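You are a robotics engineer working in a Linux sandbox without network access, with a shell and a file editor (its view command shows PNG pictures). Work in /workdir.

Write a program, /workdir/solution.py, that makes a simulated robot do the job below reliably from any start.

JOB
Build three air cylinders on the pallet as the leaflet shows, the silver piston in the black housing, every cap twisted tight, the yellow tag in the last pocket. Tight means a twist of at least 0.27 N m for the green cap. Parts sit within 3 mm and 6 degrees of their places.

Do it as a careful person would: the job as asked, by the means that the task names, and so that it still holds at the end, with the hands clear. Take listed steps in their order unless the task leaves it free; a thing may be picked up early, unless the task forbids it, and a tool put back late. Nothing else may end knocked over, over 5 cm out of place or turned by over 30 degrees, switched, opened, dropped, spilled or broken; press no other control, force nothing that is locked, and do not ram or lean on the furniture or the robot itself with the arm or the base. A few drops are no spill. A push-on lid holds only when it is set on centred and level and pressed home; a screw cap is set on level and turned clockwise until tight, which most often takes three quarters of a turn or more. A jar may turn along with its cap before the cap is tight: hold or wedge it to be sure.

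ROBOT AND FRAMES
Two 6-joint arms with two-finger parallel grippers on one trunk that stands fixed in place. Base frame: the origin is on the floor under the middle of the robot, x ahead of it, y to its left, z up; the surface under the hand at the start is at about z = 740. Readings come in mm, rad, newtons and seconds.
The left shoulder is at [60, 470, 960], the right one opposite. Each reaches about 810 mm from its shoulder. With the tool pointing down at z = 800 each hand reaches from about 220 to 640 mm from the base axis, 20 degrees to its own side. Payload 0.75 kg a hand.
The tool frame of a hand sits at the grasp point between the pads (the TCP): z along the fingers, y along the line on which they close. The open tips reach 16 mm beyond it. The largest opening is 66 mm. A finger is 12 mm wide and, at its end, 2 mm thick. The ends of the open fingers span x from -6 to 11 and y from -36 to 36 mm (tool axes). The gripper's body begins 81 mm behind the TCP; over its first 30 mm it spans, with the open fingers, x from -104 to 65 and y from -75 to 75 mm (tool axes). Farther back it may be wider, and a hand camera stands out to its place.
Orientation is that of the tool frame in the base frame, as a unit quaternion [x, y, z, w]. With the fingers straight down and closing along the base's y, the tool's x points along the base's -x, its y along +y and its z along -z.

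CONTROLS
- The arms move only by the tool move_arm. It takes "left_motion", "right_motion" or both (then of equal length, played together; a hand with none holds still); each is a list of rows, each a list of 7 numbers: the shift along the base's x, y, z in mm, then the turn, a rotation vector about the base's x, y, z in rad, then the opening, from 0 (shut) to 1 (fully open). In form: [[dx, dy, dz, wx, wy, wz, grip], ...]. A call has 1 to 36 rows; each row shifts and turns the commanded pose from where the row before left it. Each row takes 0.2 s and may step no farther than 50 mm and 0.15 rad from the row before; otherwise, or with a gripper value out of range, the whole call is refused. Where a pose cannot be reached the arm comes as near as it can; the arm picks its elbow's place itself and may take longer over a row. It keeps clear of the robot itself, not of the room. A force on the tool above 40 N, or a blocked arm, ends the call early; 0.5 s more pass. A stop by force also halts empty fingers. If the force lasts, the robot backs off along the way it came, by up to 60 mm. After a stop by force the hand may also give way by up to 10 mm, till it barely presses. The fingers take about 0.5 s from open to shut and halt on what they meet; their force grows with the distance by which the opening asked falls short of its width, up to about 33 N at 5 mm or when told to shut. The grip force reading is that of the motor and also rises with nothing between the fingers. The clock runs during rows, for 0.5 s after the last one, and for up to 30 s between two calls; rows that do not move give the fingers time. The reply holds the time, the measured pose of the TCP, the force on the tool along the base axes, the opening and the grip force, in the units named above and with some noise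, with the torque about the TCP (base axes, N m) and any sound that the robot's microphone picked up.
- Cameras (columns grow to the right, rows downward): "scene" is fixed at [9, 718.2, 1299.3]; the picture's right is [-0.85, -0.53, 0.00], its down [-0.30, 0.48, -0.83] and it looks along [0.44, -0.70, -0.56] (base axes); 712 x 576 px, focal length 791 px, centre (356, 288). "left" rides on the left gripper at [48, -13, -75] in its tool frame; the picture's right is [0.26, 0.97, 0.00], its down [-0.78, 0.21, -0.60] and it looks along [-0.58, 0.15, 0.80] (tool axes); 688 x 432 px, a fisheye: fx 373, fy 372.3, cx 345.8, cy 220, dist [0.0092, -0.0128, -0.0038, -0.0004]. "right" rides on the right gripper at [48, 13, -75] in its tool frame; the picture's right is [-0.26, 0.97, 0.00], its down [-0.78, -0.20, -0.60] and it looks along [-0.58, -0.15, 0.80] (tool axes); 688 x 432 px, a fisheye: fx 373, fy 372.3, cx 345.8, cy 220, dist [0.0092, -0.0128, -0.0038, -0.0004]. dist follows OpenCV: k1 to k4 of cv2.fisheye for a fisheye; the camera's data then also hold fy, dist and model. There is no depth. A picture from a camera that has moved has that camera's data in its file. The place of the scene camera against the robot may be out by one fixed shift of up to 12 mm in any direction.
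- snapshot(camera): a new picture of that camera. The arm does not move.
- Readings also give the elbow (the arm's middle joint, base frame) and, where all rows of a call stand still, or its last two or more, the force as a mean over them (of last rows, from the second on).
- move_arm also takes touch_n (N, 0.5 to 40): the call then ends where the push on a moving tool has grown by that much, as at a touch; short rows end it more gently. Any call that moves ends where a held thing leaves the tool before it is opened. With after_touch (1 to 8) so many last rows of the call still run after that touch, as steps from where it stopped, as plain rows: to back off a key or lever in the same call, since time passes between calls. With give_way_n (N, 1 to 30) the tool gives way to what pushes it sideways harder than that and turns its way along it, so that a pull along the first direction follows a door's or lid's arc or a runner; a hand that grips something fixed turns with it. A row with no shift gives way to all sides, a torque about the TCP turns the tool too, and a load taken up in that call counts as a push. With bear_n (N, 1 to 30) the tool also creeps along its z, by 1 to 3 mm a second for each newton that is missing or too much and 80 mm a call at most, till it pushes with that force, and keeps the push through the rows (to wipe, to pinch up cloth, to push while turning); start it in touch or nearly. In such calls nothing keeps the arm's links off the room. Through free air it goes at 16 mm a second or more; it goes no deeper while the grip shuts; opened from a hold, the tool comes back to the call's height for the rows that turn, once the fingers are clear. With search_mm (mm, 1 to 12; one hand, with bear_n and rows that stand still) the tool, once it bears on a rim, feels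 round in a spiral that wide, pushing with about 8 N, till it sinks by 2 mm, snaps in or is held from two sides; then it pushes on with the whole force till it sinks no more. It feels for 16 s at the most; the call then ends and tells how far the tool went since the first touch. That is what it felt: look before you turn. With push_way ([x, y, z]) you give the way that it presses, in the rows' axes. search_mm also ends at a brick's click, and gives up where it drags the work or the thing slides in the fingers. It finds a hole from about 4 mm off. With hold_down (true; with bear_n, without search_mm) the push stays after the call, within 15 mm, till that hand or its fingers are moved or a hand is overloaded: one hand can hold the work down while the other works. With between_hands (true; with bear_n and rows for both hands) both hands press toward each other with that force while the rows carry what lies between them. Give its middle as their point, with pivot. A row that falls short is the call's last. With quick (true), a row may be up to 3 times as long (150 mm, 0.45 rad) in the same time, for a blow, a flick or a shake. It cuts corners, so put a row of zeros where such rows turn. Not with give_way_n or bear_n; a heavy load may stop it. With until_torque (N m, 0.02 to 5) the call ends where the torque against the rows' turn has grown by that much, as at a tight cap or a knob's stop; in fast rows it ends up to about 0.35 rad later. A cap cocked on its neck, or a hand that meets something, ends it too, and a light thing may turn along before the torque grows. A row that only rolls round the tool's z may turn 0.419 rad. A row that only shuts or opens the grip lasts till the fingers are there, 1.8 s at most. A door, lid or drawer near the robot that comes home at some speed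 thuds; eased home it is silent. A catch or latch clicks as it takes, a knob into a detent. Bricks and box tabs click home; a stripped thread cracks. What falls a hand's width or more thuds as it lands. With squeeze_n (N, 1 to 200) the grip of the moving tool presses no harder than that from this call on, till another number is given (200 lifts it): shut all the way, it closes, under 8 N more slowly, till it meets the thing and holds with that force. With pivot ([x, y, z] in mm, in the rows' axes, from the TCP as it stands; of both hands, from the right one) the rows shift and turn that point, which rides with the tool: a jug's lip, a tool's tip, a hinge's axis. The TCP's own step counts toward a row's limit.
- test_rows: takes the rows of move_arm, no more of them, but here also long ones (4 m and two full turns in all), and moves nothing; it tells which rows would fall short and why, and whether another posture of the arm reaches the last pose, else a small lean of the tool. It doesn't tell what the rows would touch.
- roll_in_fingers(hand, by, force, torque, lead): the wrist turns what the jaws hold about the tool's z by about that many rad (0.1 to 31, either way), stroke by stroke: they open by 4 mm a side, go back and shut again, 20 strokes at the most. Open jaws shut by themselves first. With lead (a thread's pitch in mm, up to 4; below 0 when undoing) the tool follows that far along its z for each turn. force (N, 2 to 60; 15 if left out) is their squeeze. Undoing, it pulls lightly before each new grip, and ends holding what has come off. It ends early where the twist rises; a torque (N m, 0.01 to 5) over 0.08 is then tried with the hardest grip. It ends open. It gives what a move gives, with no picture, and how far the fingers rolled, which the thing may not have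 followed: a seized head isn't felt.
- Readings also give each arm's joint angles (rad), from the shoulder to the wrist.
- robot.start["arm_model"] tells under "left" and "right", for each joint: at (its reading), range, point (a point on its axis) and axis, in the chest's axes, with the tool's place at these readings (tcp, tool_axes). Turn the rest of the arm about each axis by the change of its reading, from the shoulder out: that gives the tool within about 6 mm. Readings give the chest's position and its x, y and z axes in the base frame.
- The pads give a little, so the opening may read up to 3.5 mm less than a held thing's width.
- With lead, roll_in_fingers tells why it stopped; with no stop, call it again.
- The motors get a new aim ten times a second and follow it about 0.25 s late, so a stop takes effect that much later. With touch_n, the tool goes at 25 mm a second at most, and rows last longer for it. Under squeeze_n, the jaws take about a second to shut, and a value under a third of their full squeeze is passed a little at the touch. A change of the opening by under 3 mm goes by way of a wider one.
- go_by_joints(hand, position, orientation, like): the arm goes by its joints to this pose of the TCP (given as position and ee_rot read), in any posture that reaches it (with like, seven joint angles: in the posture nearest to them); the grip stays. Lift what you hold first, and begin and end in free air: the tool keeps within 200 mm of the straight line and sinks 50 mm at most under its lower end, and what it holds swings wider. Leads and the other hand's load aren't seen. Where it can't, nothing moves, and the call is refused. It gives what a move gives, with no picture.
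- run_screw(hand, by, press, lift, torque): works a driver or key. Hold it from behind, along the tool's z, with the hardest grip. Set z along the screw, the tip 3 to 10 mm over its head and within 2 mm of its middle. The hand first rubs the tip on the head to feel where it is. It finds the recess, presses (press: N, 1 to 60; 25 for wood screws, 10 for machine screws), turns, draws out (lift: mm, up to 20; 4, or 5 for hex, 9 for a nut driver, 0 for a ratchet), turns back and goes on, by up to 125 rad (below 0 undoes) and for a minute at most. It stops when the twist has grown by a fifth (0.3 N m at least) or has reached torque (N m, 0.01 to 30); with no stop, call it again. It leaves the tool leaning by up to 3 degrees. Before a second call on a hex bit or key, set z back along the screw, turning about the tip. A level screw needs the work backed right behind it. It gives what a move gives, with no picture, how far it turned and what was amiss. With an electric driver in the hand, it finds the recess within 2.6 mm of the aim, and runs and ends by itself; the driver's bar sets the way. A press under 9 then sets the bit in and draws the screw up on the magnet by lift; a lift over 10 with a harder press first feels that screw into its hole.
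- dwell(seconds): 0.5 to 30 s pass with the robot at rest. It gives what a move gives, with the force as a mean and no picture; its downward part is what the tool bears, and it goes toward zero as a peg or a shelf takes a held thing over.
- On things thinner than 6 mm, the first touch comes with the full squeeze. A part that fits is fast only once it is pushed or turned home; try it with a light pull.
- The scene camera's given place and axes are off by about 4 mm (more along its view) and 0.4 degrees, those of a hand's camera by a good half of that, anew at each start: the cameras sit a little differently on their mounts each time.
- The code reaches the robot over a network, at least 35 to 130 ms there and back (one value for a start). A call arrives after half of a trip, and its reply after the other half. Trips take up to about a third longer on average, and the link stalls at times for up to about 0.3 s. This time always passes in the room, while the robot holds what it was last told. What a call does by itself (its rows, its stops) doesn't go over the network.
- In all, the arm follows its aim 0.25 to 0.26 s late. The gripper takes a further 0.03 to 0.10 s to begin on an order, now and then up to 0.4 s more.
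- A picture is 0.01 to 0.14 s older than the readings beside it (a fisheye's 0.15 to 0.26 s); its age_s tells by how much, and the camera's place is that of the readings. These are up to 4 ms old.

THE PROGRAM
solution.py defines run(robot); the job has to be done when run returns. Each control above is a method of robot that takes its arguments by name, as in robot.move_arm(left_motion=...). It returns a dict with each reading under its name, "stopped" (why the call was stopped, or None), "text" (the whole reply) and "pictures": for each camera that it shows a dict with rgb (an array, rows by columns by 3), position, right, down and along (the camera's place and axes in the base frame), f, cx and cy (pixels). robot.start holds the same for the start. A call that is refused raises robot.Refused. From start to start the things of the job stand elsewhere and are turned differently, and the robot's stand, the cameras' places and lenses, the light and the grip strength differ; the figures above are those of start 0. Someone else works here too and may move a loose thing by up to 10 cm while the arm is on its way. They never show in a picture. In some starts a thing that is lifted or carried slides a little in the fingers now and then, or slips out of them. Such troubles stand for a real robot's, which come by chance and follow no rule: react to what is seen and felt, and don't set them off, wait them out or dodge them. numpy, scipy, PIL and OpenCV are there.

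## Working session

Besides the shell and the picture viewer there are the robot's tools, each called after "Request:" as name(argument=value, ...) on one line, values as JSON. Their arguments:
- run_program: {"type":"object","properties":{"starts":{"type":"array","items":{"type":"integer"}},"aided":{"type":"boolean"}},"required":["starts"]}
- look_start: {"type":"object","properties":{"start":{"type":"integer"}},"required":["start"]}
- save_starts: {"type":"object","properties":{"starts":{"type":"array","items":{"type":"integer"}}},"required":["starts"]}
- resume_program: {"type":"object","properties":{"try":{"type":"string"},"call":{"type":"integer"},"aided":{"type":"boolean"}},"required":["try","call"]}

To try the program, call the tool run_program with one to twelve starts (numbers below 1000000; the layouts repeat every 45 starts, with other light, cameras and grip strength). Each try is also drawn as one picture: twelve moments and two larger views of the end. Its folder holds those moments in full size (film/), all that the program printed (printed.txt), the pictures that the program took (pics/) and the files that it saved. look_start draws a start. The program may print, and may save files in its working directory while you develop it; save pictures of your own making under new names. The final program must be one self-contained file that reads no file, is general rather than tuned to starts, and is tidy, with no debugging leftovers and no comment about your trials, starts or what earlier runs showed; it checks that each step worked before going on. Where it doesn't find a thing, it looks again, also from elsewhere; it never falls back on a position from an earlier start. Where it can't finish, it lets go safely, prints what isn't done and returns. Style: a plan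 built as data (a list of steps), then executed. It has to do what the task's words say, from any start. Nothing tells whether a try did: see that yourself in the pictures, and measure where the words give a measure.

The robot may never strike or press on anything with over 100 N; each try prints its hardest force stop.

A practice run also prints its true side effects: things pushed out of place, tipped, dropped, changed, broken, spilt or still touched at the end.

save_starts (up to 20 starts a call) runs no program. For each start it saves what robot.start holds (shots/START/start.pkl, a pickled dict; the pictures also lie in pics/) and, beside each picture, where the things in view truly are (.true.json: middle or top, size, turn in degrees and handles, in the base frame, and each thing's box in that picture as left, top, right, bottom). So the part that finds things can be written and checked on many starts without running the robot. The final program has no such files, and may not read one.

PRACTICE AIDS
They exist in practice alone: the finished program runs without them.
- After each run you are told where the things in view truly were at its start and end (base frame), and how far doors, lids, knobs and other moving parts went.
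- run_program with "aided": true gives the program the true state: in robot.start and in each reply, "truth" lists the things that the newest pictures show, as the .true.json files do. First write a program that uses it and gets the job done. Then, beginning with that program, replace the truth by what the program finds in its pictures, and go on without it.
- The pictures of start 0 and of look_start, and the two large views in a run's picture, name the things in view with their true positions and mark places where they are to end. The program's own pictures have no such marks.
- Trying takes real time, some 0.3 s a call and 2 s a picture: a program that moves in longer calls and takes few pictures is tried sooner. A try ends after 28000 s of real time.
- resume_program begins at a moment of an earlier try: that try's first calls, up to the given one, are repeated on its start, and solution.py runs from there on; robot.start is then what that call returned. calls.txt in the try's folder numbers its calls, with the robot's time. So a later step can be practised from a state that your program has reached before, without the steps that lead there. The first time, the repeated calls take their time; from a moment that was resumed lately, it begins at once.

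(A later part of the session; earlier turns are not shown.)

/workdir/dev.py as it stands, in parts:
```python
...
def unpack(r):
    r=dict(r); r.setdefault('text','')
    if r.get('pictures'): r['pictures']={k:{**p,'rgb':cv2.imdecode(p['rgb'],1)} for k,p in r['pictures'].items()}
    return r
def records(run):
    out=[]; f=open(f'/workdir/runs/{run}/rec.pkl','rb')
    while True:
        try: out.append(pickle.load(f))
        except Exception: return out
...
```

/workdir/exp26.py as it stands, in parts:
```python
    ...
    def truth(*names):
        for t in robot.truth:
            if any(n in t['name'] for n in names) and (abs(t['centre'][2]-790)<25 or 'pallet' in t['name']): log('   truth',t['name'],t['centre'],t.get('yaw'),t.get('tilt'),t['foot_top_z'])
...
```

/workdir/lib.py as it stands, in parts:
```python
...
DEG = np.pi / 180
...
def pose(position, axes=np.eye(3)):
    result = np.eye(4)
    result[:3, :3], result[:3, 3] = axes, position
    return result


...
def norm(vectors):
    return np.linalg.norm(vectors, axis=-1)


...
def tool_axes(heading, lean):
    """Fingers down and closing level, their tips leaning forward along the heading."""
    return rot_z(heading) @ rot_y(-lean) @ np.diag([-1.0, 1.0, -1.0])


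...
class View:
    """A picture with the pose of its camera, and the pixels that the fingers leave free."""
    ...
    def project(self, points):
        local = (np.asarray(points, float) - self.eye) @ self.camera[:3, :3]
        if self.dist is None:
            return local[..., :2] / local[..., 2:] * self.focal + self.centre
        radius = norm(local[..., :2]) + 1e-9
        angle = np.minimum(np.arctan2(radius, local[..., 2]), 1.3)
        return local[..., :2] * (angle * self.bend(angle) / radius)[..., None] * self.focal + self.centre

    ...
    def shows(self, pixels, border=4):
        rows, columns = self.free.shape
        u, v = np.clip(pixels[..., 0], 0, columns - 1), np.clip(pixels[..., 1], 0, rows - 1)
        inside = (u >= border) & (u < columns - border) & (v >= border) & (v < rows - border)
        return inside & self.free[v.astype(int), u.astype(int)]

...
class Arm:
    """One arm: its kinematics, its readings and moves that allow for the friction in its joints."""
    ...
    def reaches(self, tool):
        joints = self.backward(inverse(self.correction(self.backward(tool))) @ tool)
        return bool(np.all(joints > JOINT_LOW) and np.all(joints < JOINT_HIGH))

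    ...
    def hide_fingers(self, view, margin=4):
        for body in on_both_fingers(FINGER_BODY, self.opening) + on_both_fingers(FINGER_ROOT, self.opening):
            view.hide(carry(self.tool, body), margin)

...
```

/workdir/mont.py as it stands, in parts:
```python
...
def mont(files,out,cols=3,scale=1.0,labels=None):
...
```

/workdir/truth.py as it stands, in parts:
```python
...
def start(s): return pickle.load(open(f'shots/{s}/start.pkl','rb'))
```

Request:
run_program(starts=[0,2,4,5,6,9,12,19,25,27], aided=true)

```text
start 0: the program ran to its end; ended at 29 s after 21 calls; force stops 0; side effects: none; picture: runs/027_start0/film.png
truly, at the start (base frame, mm): assembly pallet middle [409.0, 147.0, 757.0], turned -174.0 degrees; red housing middle [250.0, 102.0, 752.0], turned -1.0 degrees; black piston middle [398.0, -125.0, 744.0], turned -157.0 degrees; bronze spring middle [274.0, -1.0, 748.0], turned 20.0 degrees; black housing middle [208.0, 31.0, 752.0], turned -128.0 degrees; silver piston middle [364.0, -82.0, 764.0], turned -18.0 degrees; bronze spring middle [276.0, 161.0, 748.0], turned 18.0 degrees; silver housing middle [481.0, 17.0, 752.0], turned -8.0 degrees; black piston middle [245.0, 205.0, 750.0], turned -169.0 degrees; bronze spring middle [334.0, 22.0, 748.0], turned -30.0 degrees; yellow data tag middle [235.0, 280.0, 749.0], turned -121.0 degrees; green cap middle [353.0, 301.0, 765.0], turned -98.0 degrees; green cap middle [424.0, 290.0, 765.0], turned -98.0 degrees; green cap middle [496.0, 280.0, 765.0], turned -98.0 degrees; piston holder middle [310.0, -60.0, 750.0], turned -91.0 degrees; cap holder middle [424.0, 290.0, 752.0], turned -98.0 degrees
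truly, at the end (base frame, mm): assembly pallet middle [409.0, 147.0, 757.0], turned -174.0 degrees; red housing middle [250.0, 102.0, 752.0], turned -1.0 degrees; black piston middle [398.0, -125.0, 744.0], turned -157.0 degrees; bronze spring middle [274.0, -1.0, 748.0], turned 20.0 degrees; black housing middle [208.0, 31.0, 752.0], turned -128.0 degrees; silver piston middle [364.0, -82.0, 764.0], turned -18.0 degrees; bronze spring middle [276.0, 161.0, 748.0], turned 18.0 degrees; silver housing middle [481.0, 17.0, 752.0], turned -8.0 degrees; black piston middle [245.0, 205.0, 750.0], turned -169.0 degrees; bronze spring middle [334.0, 22.0, 748.0], turned -30.0 degrees; yellow data tag middle [235.0, 280.0, 749.0], turned -121.0 degrees; green cap middle [353.0, 301.0, 765.0], turned -98.0 degrees; green cap middle [424.0, 290.0, 765.0], turned -98.0 degrees; green cap middle [496.0, 280.0, 765.0], turned -98.0 degrees; red t-shirt middle [433.0, 468.0, 764.0]; cap holder middle [424.0, 290.0, 752.0], turned -98.0 degrees

start 2: the program ran to its end; ended at 29 s after 21 calls; force stops 0; side effects: none; picture: runs/027_start2/film.png
truly, at the start (base frame, mm): assembly pallet middle [425.0, 19.0, 757.0], turned -18.0 degrees; red housing middle [264.0, 2.0, 752.0], turned -120.0 degrees; black piston middle [277.0, -186.0, 750.0], turned 125.0 degrees; bronze spring middle [305.0, -137.0, 762.0], turned -84.0 degrees; black housing middle [243.0, -71.0, 752.0], turned -82.0 degrees; silver piston middle [324.0, -106.0, 750.0], turned 20.0 degrees; bronze spring middle [457.0, -198.0, 748.0], turned -18.0 degrees; silver housing middle [409.0, 240.0, 752.0], turned 172.0 degrees; black piston middle [266.0, 108.0, 750.0], turned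 -23.0 degrees; bronze spring middle [273.0, 69.0, 748.0], turned 26.0 degrees; yellow data tag middle [204.0, 130.0, 749.0], turned -96.0 degrees; green cap middle [323.0, 158.0, 765.0], turned -91.0 degrees; green cap middle [395.0, 157.0, 765.0], turned -91.0 degrees; green cap middle [467.0, 155.0, 765.0], turned -91.0 degrees; piston holder middle [340.0, -145.0, 750.0], turned -90.0 degrees; cap holder middle [395.0, 157.0, 752.0], turned -91.0 degrees
truly, at the end (base frame, mm): assembly pallet middle [425.0, 19.0, 757.0], turned -18.0 degrees; red housing middle [264.0, 2.0, 752.0], turned -120.0 degrees; black piston middle [277.0, -186.0, 750.0], turned 125.0 degrees; bronze spring middle [305.0, -137.0, 762.0], turned -84.0 degrees; black housing middle [243.0, -71.0, 752.0], turned -82.0 degrees; silver piston middle [324.0, -106.0, 750.0], turned 20.0 degrees; bronze spring middle [457.0, -198.0, 748.0], turned -18.0 degrees; silver housing middle [409.0, 240.0, 752.0], turned 172.0 degrees; black piston middle [266.0, 108.0, 750.0], turned -23.0 degrees; bronze spring middle [273.0, 69.0, 748.0], turned 26.0 degrees; yellow data tag middle [204.0, 130.0, 749.0], turned -96.0 degrees; green cap middle [323.0, 158.0, 765.0], turned -91.0 degrees; green cap middle [395.0, 157.0, 765.0], turned -91.0 degrees; green cap middle [467.0, 155.0, 765.0], turned -91.0 degrees; red t-shirt middle [433.0, 368.0, 764.0]; piston holder middle [340.0, -145.0, 750.0], turned -90.0 degrees

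start 4: the program ran to its end; ended at 29 s after 21 calls; force stops 0; side effects: none; picture: runs/027_start4/film.png
truly, at the start (base frame, mm): assembly pallet middle [407.0, 161.0, 757.0], turned -80.0 degrees; red housing middle [215.0, 119.0, 752.0], turned -78.0 degrees; black piston middle [210.0, 5.0, 764.0], turned -90.0 degrees; bronze spring middle [380.0, -39.0, 748.0], turned -32.0 degrees; black housing middle [288.0, 102.0, 752.0], turned 83.0 degrees; silver piston middle [473.0, -59.0, 746.0], turned 173.0 degrees; bronze spring middle [270.0, 225.0, 748.0], turned -178.0 degrees; silver housing middle [221.0, 225.0, 752.0], turned -97.0 degrees; black piston middle [296.0, -53.0, 747.0], turned -14.0 degrees; bronze spring middle [516.0, -25.0, 748.0], turned 105.0 degrees; yellow data tag middle [230.0, 352.0, 749.0], turned -104.0 degrees; green cap middle [308.0, 314.0, 765.0], turned -77.0 degrees; green cap middle [378.0, 330.0, 765.0], turned -77.0 degrees; green cap middle [448.0, 346.0, 765.0], turned -77.0 degrees; piston holder middle [340.0, 5.0, 750.0], turned -90.0 degrees; cap holder middle [378.0, 330.0, 752.0], turned -77.0 degrees
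truly, at the end (base frame, mm): assembly pallet middle [407.0, 161.0, 757.0], turned -80.0 degrees; red housing middle [215.0, 119.0, 752.0], turned -78.0 degrees; black piston middle [210.0, 5.0, 764.0], turned -90.0 degrees; black housing middle [288.0, 102.0, 752.0], turned 83.0 degrees; silver piston middle [473.0, -59.0, 746.0], turned 173.0 degrees; bronze spring middle [270.0, 225.0, 748.0], turned -178.0 degrees; silver housing middle [221.0, 225.0, 752.0], turned -97.0 degrees; black piston middle [296.0, -53.0, 747.0], turned -14.0 degrees; bronze spring middle [516.0, -25.0, 748.0], turned 105.0 degrees; yellow data tag middle [230.0, 352.0, 749.0], turned -104.0 degrees; green cap middle [308.0, 314.0, 765.0], turned -77.0 degrees; green cap middle [378.0, 330.0, 765.0], turned -77.0 degrees; green cap middle [448.0, 346.0, 765.0], turned -77.0 degrees; cap holder middle [378.0, 330.0, 752.0], turned -77.0 degrees; red t-shirt middle [433.0, 518.0, 764.0]; white breadboard middle [510.0, -523.0, 746.0], turned -90.0 degrees

start 5: the program ran to its end; ended at 28 s after 21 calls; force stops 0; side effects: none; picture: runs/027_start5/film.png
truly, at the start (base frame, mm): assembly pallet middle [451.0, 12.0, 757.0], turned -97.0 degrees; red housing middle [280.0, 43.0, 752.0], turned 14.0 degrees; black piston middle [476.0, -108.0, 750.0], turned -14.0 degrees; bronze spring middle [393.0, -85.0, 747.0], turned -179.0 degrees; black housing middle [296.0, -64.0, 752.0], turned 134.0 degrees; silver piston middle [412.0, -216.0, 746.0], turned 174.0 degrees; bronze spring middle [321.0, -202.0, 748.0], turned 80.0 degrees; silver housing middle [333.0, 104.0, 752.0], turned -88.0 degrees; black piston middle [377.0, -191.0, 750.0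], turned -89.0 degrees; bronze spring middle [551.0, -111.0, 748.0], turned 169.0 degrees; yellow data tag middle [580.0, 81.0, 749.0], turned 76.0 degrees; green cap middle [345.0, 204.0, 765.0], turned -88.0 degrees; green cap middle [417.0, 207.0, 765.0], turned -88.0 degrees; green cap middle [489.0, 209.0, 765.0], turned -88.0 degrees; cap holder middle [417.0, 207.0, 752.0], turned -88.0 degrees; piston holder middle [390.0, -145.0, 750.0], turned -90.0 degrees
truly, at the end (base frame, mm): assembly pallet middle [451.0, 12.0, 757.0], turned -97.0 degrees; red housing middle [280.0, 43.0, 752.0], turned 14.0 degrees; black housing middle [296.0, -64.0, 752.0], turned 134.0 degrees; bronze spring middle [321.0, -202.0, 748.0], turned 80.0 degrees; silver housing middle [333.0, 104.0, 752.0], turned -88.0 degrees; black piston middle [377.0, -191.0, 750.0], turned -89.0 degrees; yellow data tag middle [580.0, 81.0, 749.0], turned 76.0 degrees; green cap middle [345.0, 204.0, 765.0], turned -88.0 degrees; green cap middle [417.0, 207.0, 765.0], turned -88.0 degrees; green cap middle [489.0, 209.0, 765.0], turned -88.0 degrees; red t-shirt middle [483.0, 368.0, 764.0]; cap holder middle [417.0, 207.0, 752.0], turned -88.0 degrees; piston holder middle [390.0, -145.0, 750.0], turned -90.0 degrees

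start 6: the program ran to its end; ended at 29 s after 21 calls; force stops 0; side effects: none; picture: runs/027_start6/film.png
truly, at the start (base frame, mm): assembly pallet middle [474.0, -2.0, 757.0], turned 141.0 degrees; red housing middle [302.0, 65.0, 752.0], turned 179.0 degrees; black piston middle [297.0, -190.0, 764.0], turned -13.0 degrees; bronze spring middle [566.0, -133.0, 748.0], turned -162.0 degrees; black housing middle [291.0, -64.0, 752.0], turned -1.0 degrees; silver piston middle [386.0, -205.0, 750.0], turned 31.0 degrees; bronze spring middle [544.0, 124.0, 748.0], turned 14.0 degrees; silver housing middle [412.0, 250.0, 752.0], turned -12.0 degrees; black piston middle [478.0, -187.0, 764.0], turned 116.0 degrees; bronze spring middle [370.0, -168.0, 762.0], turned -128.0 degrees; yellow data tag middle [330.0, 245.0, 749.0], turned -114.0 degrees; green cap middle [328.0, 159.0, 765.0], turned -91.0 degrees; green cap middle [400.0, 158.0, 765.0], turned -91.0 degrees; green cap middle [472.0, 156.0, 765.0], turned -91.0 degrees; cap holder middle [400.0, 158.0, 752.0], turned -91.0 degrees; piston holder middle [389.0, -172.0, 750.0], turned -90.0 degrees
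truly, at the end (base frame, mm): assembly pallet middle [474.0, -2.0, 757.0], turned 141.0 degrees; red housing middle [302.0, 65.0, 752.0], turned 179.0 degrees; black piston middle [297.0, -190.0, 764.0], turned -13.0 degrees; bronze spring middle [566.0, -133.0, 748.0], turned -162.0 degrees; black housing middle [291.0, -64.0, 752.0], turned -1.0 degrees; silver piston middle [386.0, -205.0, 750.0], turned 31.0 degrees; bronze spring middle [544.0, 124.0, 748.0], turned 14.0 degrees; silver housing middle [412.0, 250.0, 752.0], turned -12.0 degrees; black piston middle [478.0, -187.0, 764.0], turned 116.0 degrees; bronze spring middle [370.0, -168.0, 762.0], turned -128.0 degrees; yellow data tag middle [330.0, 245.0, 749.0], turned -114.0 degrees; green cap middle [328.0, 159.0, 765.0], turned -91.0 degrees; green cap middle [400.0, 158.0, 765.0], turned -91.0 degrees; green cap middle [472.0, 156.0, 765.0], turned -91.0 degrees; red t-shirt middle [483.0, 368.0, 764.0]; piston holder middle [389.0, -172.0, 750.0], turned -90.0 degrees

start 9: the program ran to its end; ended at 28 s after 21 calls; force stops 0; side effects: none; picture: runs/027_start9/film.png
truly, at the start (base frame, mm): assembly pallet middle [503.0, 27.0, 757.0], turned -94.0 degrees; red housing middle [370.0, 48.0, 752.0], turned 30.0 degrees; black piston middle [515.0, -168.0, 764.0], turned -118.0 degrees; bronze spring middle [342.0, 174.0, 748.0], turned 171.0 degrees; black housing middle [308.0, -67.0, 752.0], turned 83.0 degrees; silver piston middle [371.0, -187.0, 750.0], turned -127.0 degrees; bronze spring middle [550.0, -151.0, 762.0], turned -177.0 degrees; silver housing middle [287.0, 100.0, 752.0], turned -74.0 degrees; black piston middle [424.0, -213.0,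 750.0], turned 8.0 degrees; bronze spring middle [569.0, -95.0, 748.0], turned 119.0 degrees; yellow data tag middle [281.0, 201.0, 749.0], turned -109.0 degrees; green cap middle [431.0, 183.0, 765.0], turned -90.0 degrees; green cap middle [503.0, 182.0, 765.0], turned -90.0 degrees; green cap middle [575.0, 182.0, 765.0], turned -90.0 degrees; piston holder middle [440.0, -145.0, 750.0], turned -90.0 degrees; cap holder middle [503.0, 182.0, 752.0], turned -90.0 degrees
truly, at the end (base frame, mm): assembly pallet middle [503.0, 27.0, 757.0], turned -94.0 degrees; red housing middle [370.0, 48.0, 752.0], turned 30.0 degrees; black piston middle [515.0, -168.0, 764.0], turned -118.0 degrees; bronze spring middle [342.0, 174.0, 748.0], turned 171.0 degrees; black housing middle [308.0, -67.0, 752.0], turned 83.0 degrees; silver piston middle [371.0, -187.0, 750.0], turned -127.0 degrees; bronze spring middle [550.0, -151.0, 762.0], turned -177.0 degrees; silver housing middle [287.0, 100.0, 752.0], turned -74.0 degrees; black piston middle [424.0, -213.0, 750.0], turned 8.0 degrees; bronze spring middle [569.0, -95.0, 748.0], turned 119.0 degrees; yellow data tag middle [281.0, 201.0, 749.0], turned -109.0 degrees; green cap middle [431.0, 183.0, 765.0], turned -90.0 degrees; green cap middle [503.0, 182.0, 765.0], turned -90.0 degrees; green cap middle [575.0, 182.0, 765.0], turned -90.0 degrees; red t-shirt middle [533.0, 368.0, 764.0]; piston holder middle [440.0, -145.0, 750.0], turned -90.0 degrees

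start 12: the program ran to its end; ended at 28 s after 21 calls; force stops 0; side effects: none; picture: runs/027_start12/film.png
truly, at the start (base frame, mm): assembly pallet middle [436.0, -93.0, 757.0], turned -93.0 degrees; red housing middle [324.0, -104.0, 752.0], turned -72.0 degrees; black piston middle [454.0, -300.0, 750.0], turned -50.0 degrees; bronze spring middle [536.0, -35.0, 748.0], turned -163.0 degrees; black housing middle [246.0, -161.0, 752.0], turned -84.0 degrees; silver piston middle [309.0, -176.0, 750.0], turned 2.0 degrees; bronze spring middle [550.0, -181.0, 748.0], turned -10.0 degrees; silver housing middle [259.0, -96.0, 752.0], turned -102.0 degrees; black piston middle [336.0, -41.0, 750.0], turned -165.0 degrees; bronze spring middle [536.0, -78.0, 748.0], turned 35.0 degrees; yellow data tag middle [292.0, 33.0, 749.0], turned -82.0 degrees; green cap middle [369.0, 48.0, 765.0], turned -81.0 degrees; green cap middle [440.0, 60.0, 765.0], turned -81.0 degrees; green cap middle [511.0, 71.0, 765.0], turned -81.0 degrees; cap holder middle [440.0, 60.0, 752.0], turned -81.0 degrees; piston holder middle [390.0, -245.0, 750.0], turned -90.0 degrees
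truly, at the end (base frame, mm): assembly pallet middle [436.0, -93.0, 757.0], turned -93.0 degrees; red housing middle [324.0, -104.0, 752.0], turned -72.0 degrees; black piston middle [454.0, -300.0, 750.0], turned -50.0 degrees; black housing middle [246.0, -161.0, 752.0], turned -84.0 degrees; silver piston middle [309.0, -176.0, 750.0], turned 2.0 degrees; bronze spring middle [550.0, -181.0, 748.0], turned -10.0 degrees; silver housing middle [259.0, -96.0, 752.0], turned -102.0 degrees; black piston middle [336.0, -41.0, 750.0], turned -165.0 degrees; yellow data tag middle [292.0, 33.0, 749.0], turned -82.0 degrees; green cap middle [369.0, 48.0, 765.0], turned -81.0 degrees; green cap middle [440.0, 60.0, 765.0], turned -81.0 degrees; green cap middle [511.0, 71.0, 765.0], turned -81.0 degrees; piston holder middle [390.0, -245.0, 750.0], turned -90.0 degrees; red t-shirt middle [483.0, 268.0, 764.0]

start 19: the program ran to its end; ended at 29 s after 21 calls; force stops 0; side effects: none; picture: runs/027_start19/film.png
truly, at the start (base frame, mm): assembly pallet middle [440.0, 104.0, 757.0], turned -87.0 degrees; red housing middle [547.0, 242.0, 752.0], turned 147.0 degrees; black piston middle [324.0, -98.0, 750.0], turned -175.0 degrees; bronze spring middle [278.0, -21.0, 762.0], turned -103.0 degrees; black housing middle [258.0, 118.0, 752.0], turned -179.0 degrees; silver piston middle [370.0, 27.0, 746.0], turned 21.0 degrees; bronze spring middle [571.0, -13.0, 748.0], turned 97.0 degrees; silver housing middle [323.0, 160.0, 752.0], turned -116.0 degrees; black piston middle [571.0, -100.0, 750.0], turned 67.0 degrees; bronze spring middle [340.0, 104.0, 748.0], turned -74.0 degrees; yellow data tag middle [516.0, 310.0,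 749.0], turned -89.0 degrees; green cap middle [294.0, 289.0, 765.0], turned -99.0 degrees; green cap middle [365.0, 277.0, 765.0], turned -99.0 degrees; green cap middle [436.0, 265.0, 765.0], turned -99.0 degrees; piston holder middle [384.0, -38.0, 750.0], turned -89.0 degrees; cap holder middle [365.0, 277.0, 752.0], turned -99.0 degrees
truly, at the end (base frame, mm): assembly pallet middle [440.0, 104.0, 757.0], turned -87.0 degrees; red housing middle [547.0, 242.0, 752.0], turned 147.0 degrees; black piston middle [324.0, -98.0, 750.0], turned -175.0 degrees; bronze spring middle [278.0, -21.0, 762.0], turned -103.0 degrees; black housing middle [258.0, 118.0, 752.0], turned -179.0 degrees; silver piston middle [370.0, 27.0, 746.0], turned 21.0 degrees; bronze spring middle [571.0, -13.0, 748.0], turned 97.0 degrees; silver housing middle [323.0, 160.0, 752.0], turned -116.0 degrees; bronze spring middle [340.0, 104.0, 748.0], turned -74.0 degrees; yellow data tag middle [516.0, 310.0, 749.0], turned -89.0 degrees; green cap middle [294.0, 289.0, 765.0], turned -99.0 degrees; green cap middle [365.0, 277.0, 765.0], turned -99.0 degrees; green cap middle [436.0, 265.0, 765.0], turned -99.0 degrees; cap holder middle [365.0, 277.0, 752.0], turned -99.0 degrees; red t-shirt middle [483.0, 468.0, 764.0]; white breadboard middle [560.0, -573.0, 746.0], turned -90.0 degrees

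start 25: the program ran to its end; ended at 29 s after 21 calls; force stops 0; side effects: none; picture: runs/027_start25/film.png
truly, at the start (base frame, mm): assembly pallet middle [484.0, 63.0, 757.0], turned 88.0 degrees; red housing middle [358.0, 60.0, 752.0], turned 7.0 degrees; black piston middle [360.0, -139.0, 747.0], turned 49.0 degrees; bronze spring middle [574.0, 200.0, 748.0], turned 38.0 degrees; black housing middle [284.0, 229.0, 752.0], turned 114.0 degrees; silver piston middle [342.0, 158.0, 750.0], turned -138.0 degrees; bronze spring middle [344.0, -151.0, 748.0], turned -94.0 degrees; silver housing middle [242.0, 11.0, 752.0], turned -88.0 degrees; black piston middle [333.0, 118.0, 750.0], turned 179.0 degrees; bronze spring middle [537.0, -70.0, 748.0], turned -141.0 degrees; yellow data tag middle [234.0, 166.0, 749.0], turned -96.0 degrees; green cap middle [373.0, 236.0, 765.0], turned -94.0 degrees; green cap middle [445.0, 231.0, 765.0], turned -94.0 degrees; green cap middle [517.0, 225.0, 765.0], turned -94.0 degrees; cap holder middle [445.0, 231.0, 752.0], turned -94.0 degrees; piston holder middle [377.0, -83.0, 750.0], turned -96.0 degrees
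truly, at the end (base frame, mm): assembly pallet middle [484.0, 63.0, 757.0], turned 88.0 degrees; red housing middle [358.0, 60.0, 752.0], turned 7.0 degrees; black piston middle [360.0, -139.0, 747.0], turned 49.0 degrees; bronze spring middle [574.0, 200.0, 748.0], turned 38.0 degrees; black housing middle [284.0, 229.0, 752.0], turned 114.0 degrees; silver piston middle [342.0, 158.0, 750.0], turned -138.0 degrees; bronze spring middle [344.0, -151.0, 748.0], turned -94.0 degrees; silver housing middle [242.0, 11.0, 752.0], turned -88.0 degrees; black piston middle [333.0, 118.0, 750.0], turned 179.0 degrees; bronze spring middle [537.0, -70.0, 748.0], turned -141.0 degrees; yellow data tag middle [234.0, 166.0, 749.0], turned -96.0 degrees; green cap middle [373.0, 236.0, 765.0], turned -94.0 degrees; green cap middle [445.0, 231.0, 765.0], turned -94.0 degrees; green cap middle [517.0, 225.0, 765.0], turned -94.0 degrees; red t-shirt middle [483.0, 418.0, 764.0]; cap holder middle [445.0, 231.0, 752.0], turned -94.0 degrees

start 27: the program ran to its end; ended at 28 s after 21 calls; force stops 0; side effects: none; picture: runs/027_start27/film.png
truly, at the start (base frame, mm): assembly pallet middle [499.0, 168.0, 757.0], turned -93.0 degrees; red housing middle [404.0, 396.0, 752.0], turned -103.0 degrees; black piston middle [341.0, -16.0, 750.0], turned 10.0 degrees; bronze spring middle [326.0, 22.0, 762.0], turned -4.0 degrees; black housing middle [292.0, 189.0, 752.0], turned -101.0 degrees; silver piston middle [549.0, 3.0, 764.0], turned 82.0 degrees; bronze spring middle [409.0, -39.0, 748.0], turned 27.0 degrees; silver housing middle [378.0, 159.0, 752.0], turned -105.0 degrees; black piston middle [610.0, 187.0, 750.0], turned -16.0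 degrees; bronze spring middle [591.0, 43.0, 748.0], turned -112.0 degrees; yellow data tag middle [336.0, 250.0, 749.0], turned 172.0 degrees; green cap middle [414.0, 308.0, 765.0], turned -88.0 degrees; green cap middle [486.0, 311.0, 765.0], turned -88.0 degrees; green cap middle [558.0, 313.0, 765.0], turned -88.0 degrees; piston holder middle [433.0, 16.0, 750.0], turned -93.0 degrees; cap holder middle [486.0, 311.0, 752.0], turned -88.0 degrees
truly, at the end (base frame, mm): assembly pallet middle [499.0, 168.0, 757.0], turned -93.0 degrees; red housing middle [404.0, 396.0, 752.0], turned -103.0 degrees; black piston middle [341.0, -16.0, 750.0], turned 10.0 degrees; bronze spring middle [326.0, 22.0, 762.0], turned -4.0 degrees; black housing middle [292.0, 189.0, 752.0], turned -101.0 degrees; silver piston middle [549.0, 3.0, 764.0], turned 82.0 degrees; bronze spring middle [409.0, -39.0, 748.0], turned 27.0 degrees; silver housing middle [378.0, 159.0, 752.0], turned -105.0 degrees; black piston middle [610.0, 187.0, 750.0], turned -16.0 degrees; bronze spring middle [591.0, 43.0, 748.0], turned -112.0 degrees; yellow data tag middle [336.0, 250.0, 749.0], turned 172.0 degrees; green cap middle [414.0, 308.0, 765.0], turned -88.0 degrees; green cap middle [486.0, 311.0, 765.0], turned -88.0 degrees; green cap middle [558.0, 313.0, 765.0], turned -88.0 degrees; cap holder middle [486.0, 311.0, 752.0], turned -88.0 degrees; red t-shirt middle [533.0, 518.0, 764.0]
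```

```bash
cd /workdir; cat runs/027_start{0,5,27}/log.txt; python3 - <<'E'
import dev; from mont import *
R=dev.records('027_start5'); P=[dev.unpack(r)['pictures'] for n,k,r in R if n=='snapshot']
mont([list(p.values())[0]['rgb'][...,::-1] for p in P],'v/a.png',3,0.85)
E
```

```text
{'move_arm': 27.434109926223755, 'snapshot': 28.084877729415894} 56.06965208053589 28.5
{'move_arm': 28.360776901245117, 'snapshot': 27.23804807662964} 56.18494534492493 28.0
{'move_arm': 26.473414421081543, 'snapshot': 20.928103923797607} 47.94664764404297 28.0
```

View /workdir/v/a.png

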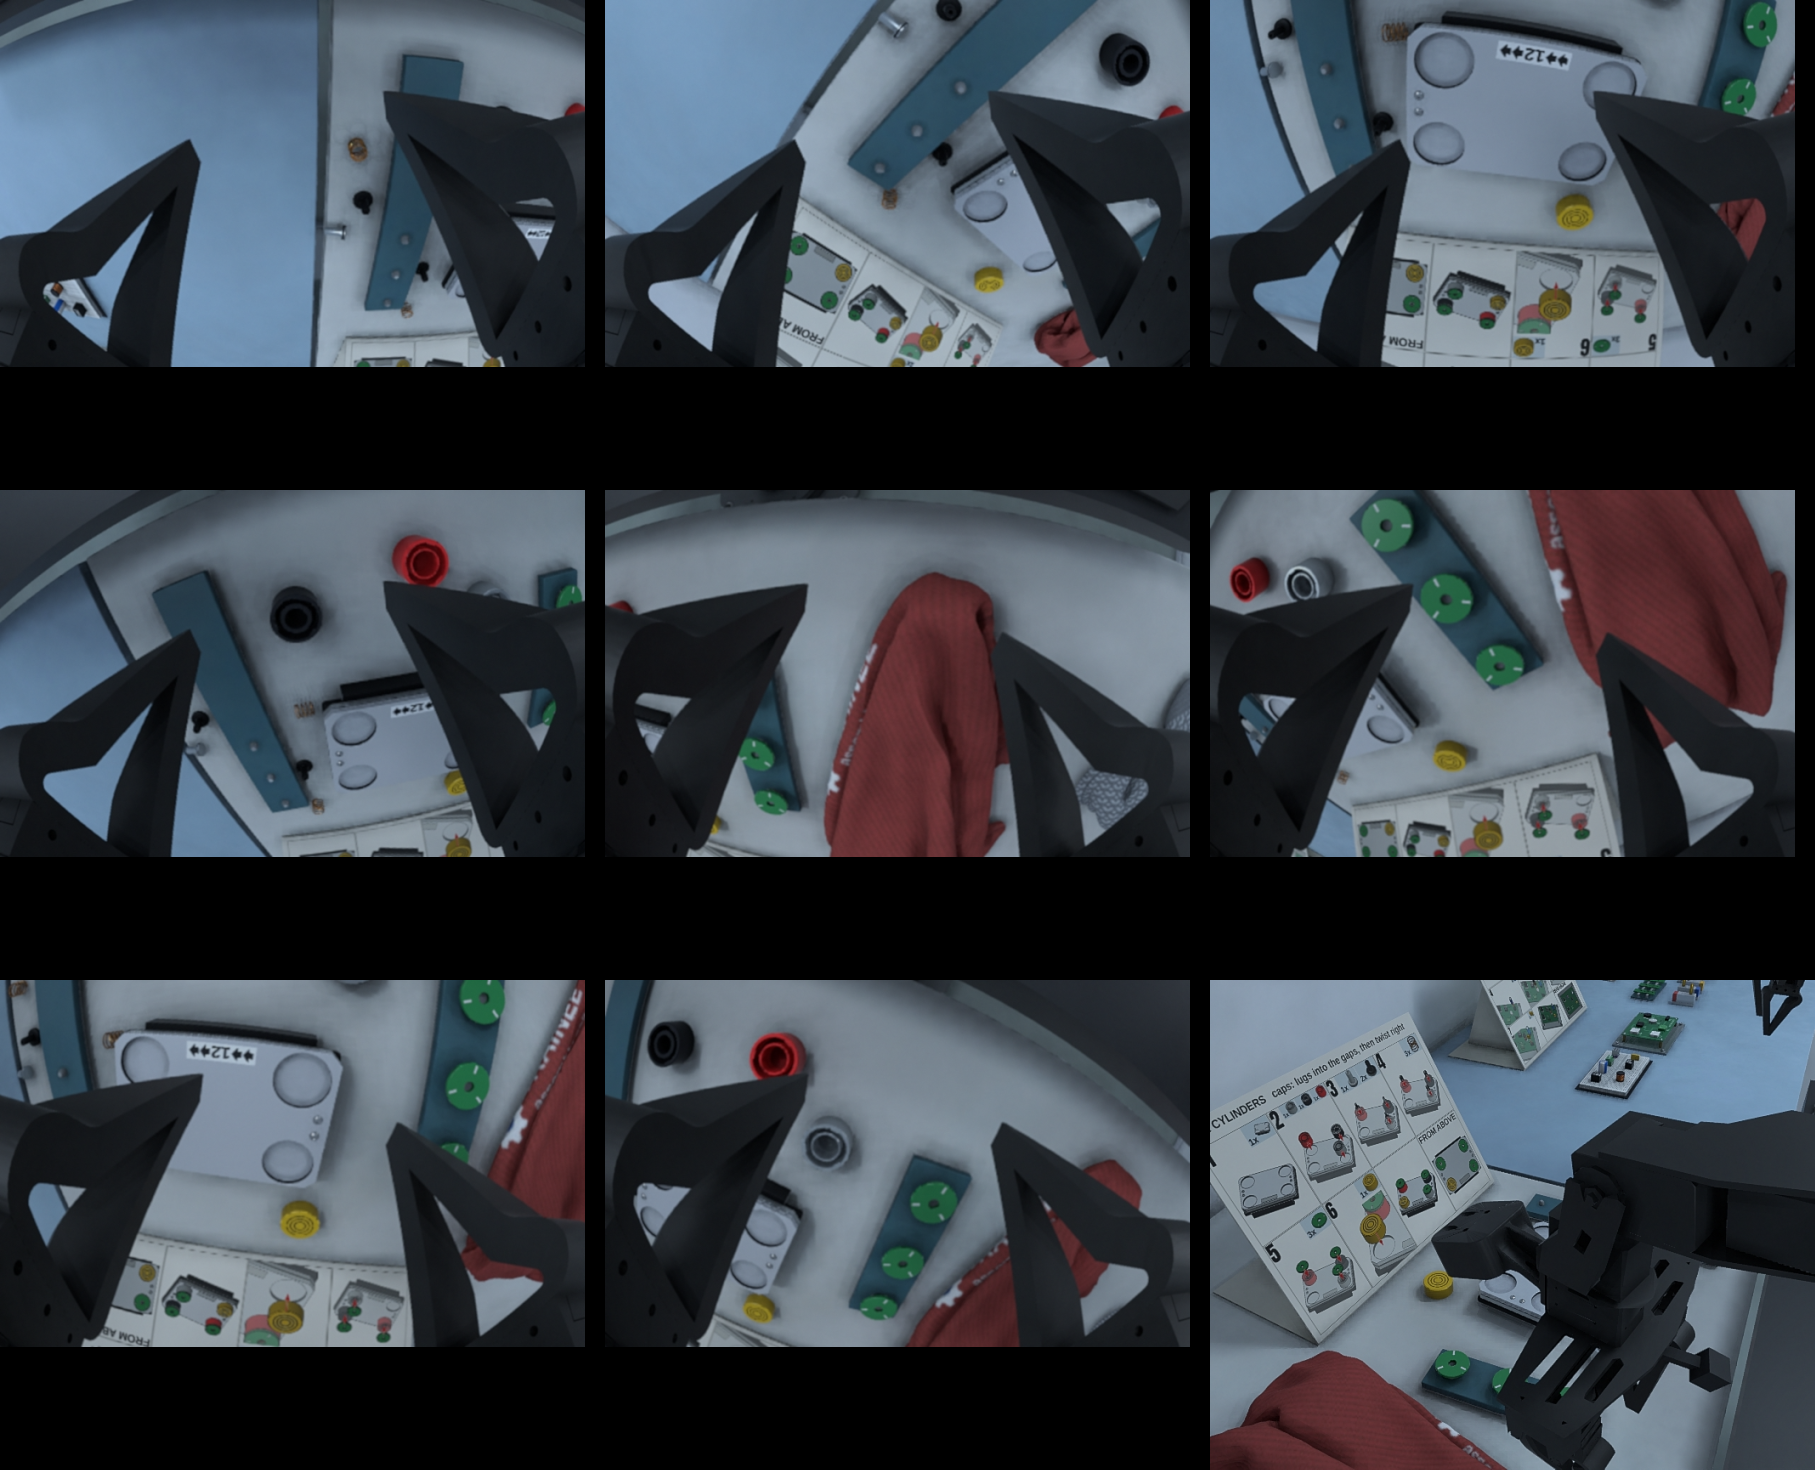

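```bash
cd /workdir && cat > t.py <<'E'
from lib import *; from truth import *; from mont import *
import dev
np.set_printoptions(precision=2,suppress=True,linewidth=200)
class Rb: start=start(11)
arms={n:Arm(Rb,n) for n in('left','right')}
V={}
for n,a in arms.items():
    v=View(Rb.start['pictures'][n]); a.hide_fingers(v,6); V[n]=v
X,Y=np.meshgrid(np.arange(680,160,-4.),np.arange(460,-380,-4.),indexing='ij'); G=np.stack([X,Y,0*X+750],-1)
def cover(S):
    c=0*X
    for n,poses in S.items():
        for x,y,z,h,l in poses:
            v=V[n]; t=pose([x,y,z],tool_axes(h*DEG,l*DEG)); assert arms[n].reaches(t),(n,x,y); v.camera=t@arms[n].mount
            c+=v.shows(v.project(G),12)&(norm(G-v.eye)<400)
    return c
S1={'left':[(250,340,910,-15,-10),(410,270,910,-50,0),(400,70,910,-15,0),(255,130,910,5,-10)],'right':[(250,-260,910,10,-10),(410,-210,910,50,0),(400,-20,910,15,0),(255,-70,910,-5,-10)]}
S2={'left':[(240,300,920,-15,-15),(370,300,920,-5,-15),(490,250,920,-45,-10),(480,90,920,-20,-5),(360,110,920,5,-15),(240,110,920,-10,-15)],
    'right':[(240,-220,920,15,-15),(370,-220,920,5,-15),(490,-190,920,45,-10),(480,-50,920,20,-5),(360,-40,920,-5,-15),(240,-50,920,10,-15)]}
S3={'left':[(250,280,940,-15,-10),(380,280,940,-5,-10),(500,220,940,-45,-5),(400,100,940,-10,-10),(250,110,940,5,-10)],
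    'right':[(250,-210,940,15,-10),(380,-210,940,5,-10),(500,-150,940,45,-5),(400,-40,940,10,-10),(250,-50,940,-5,-10)]}
P=np.array([t['centre'][:2] for s in range(45) for t in truth(s) if t['name'].split()[-1] in('piston','spring','housing','tag','cap')])
ims=[]
for S in(S1,S2,S3):
    c=cover(S); im=cv2.applyColorMap(np.uint8(np.clip(c*50,0,255)),cv2.COLORMAP_JET); i,j=((680-P[:,0])/4).astype(int),((460-P[:,1])/4).astype(int); im[i,j]=0
    print(np.bincount(c[i,j].astype(int))); ims.append(im)
mont(ims,'v/a.png',3,2.5)
R=dev.records('027_start5'); print([t for t in R[-1][2]['truth'] if t['name']=='leaflet'])
E
python3 t.py
```

```text
[ 37  86 114 224 102  22]Traceback (most recent call last):
  File "/workdir/t.py", line 25, in <module>
    c=cover(S); im=cv2.applyColorMap(np.uint8(np.clip(c*50,0,255)),cv2.COLORMAP_JET); i,j=((680-P[:,0])/4).astype(int),((460-P[:,1])/4).astype(int); im[i,j]=0
  File "/workdir/t.py", line 14, in cover
    v=V[n]; t=pose([x,y,z],tool_axes(h*DEG,l*DEG)); assert arms[n].reaches(t),(n,x,y); v.camera=t@arms[n].mount
                                                           ~~~~~~~~~~~~~~~^^^
AssertionError: ('left', 480, 90)
```

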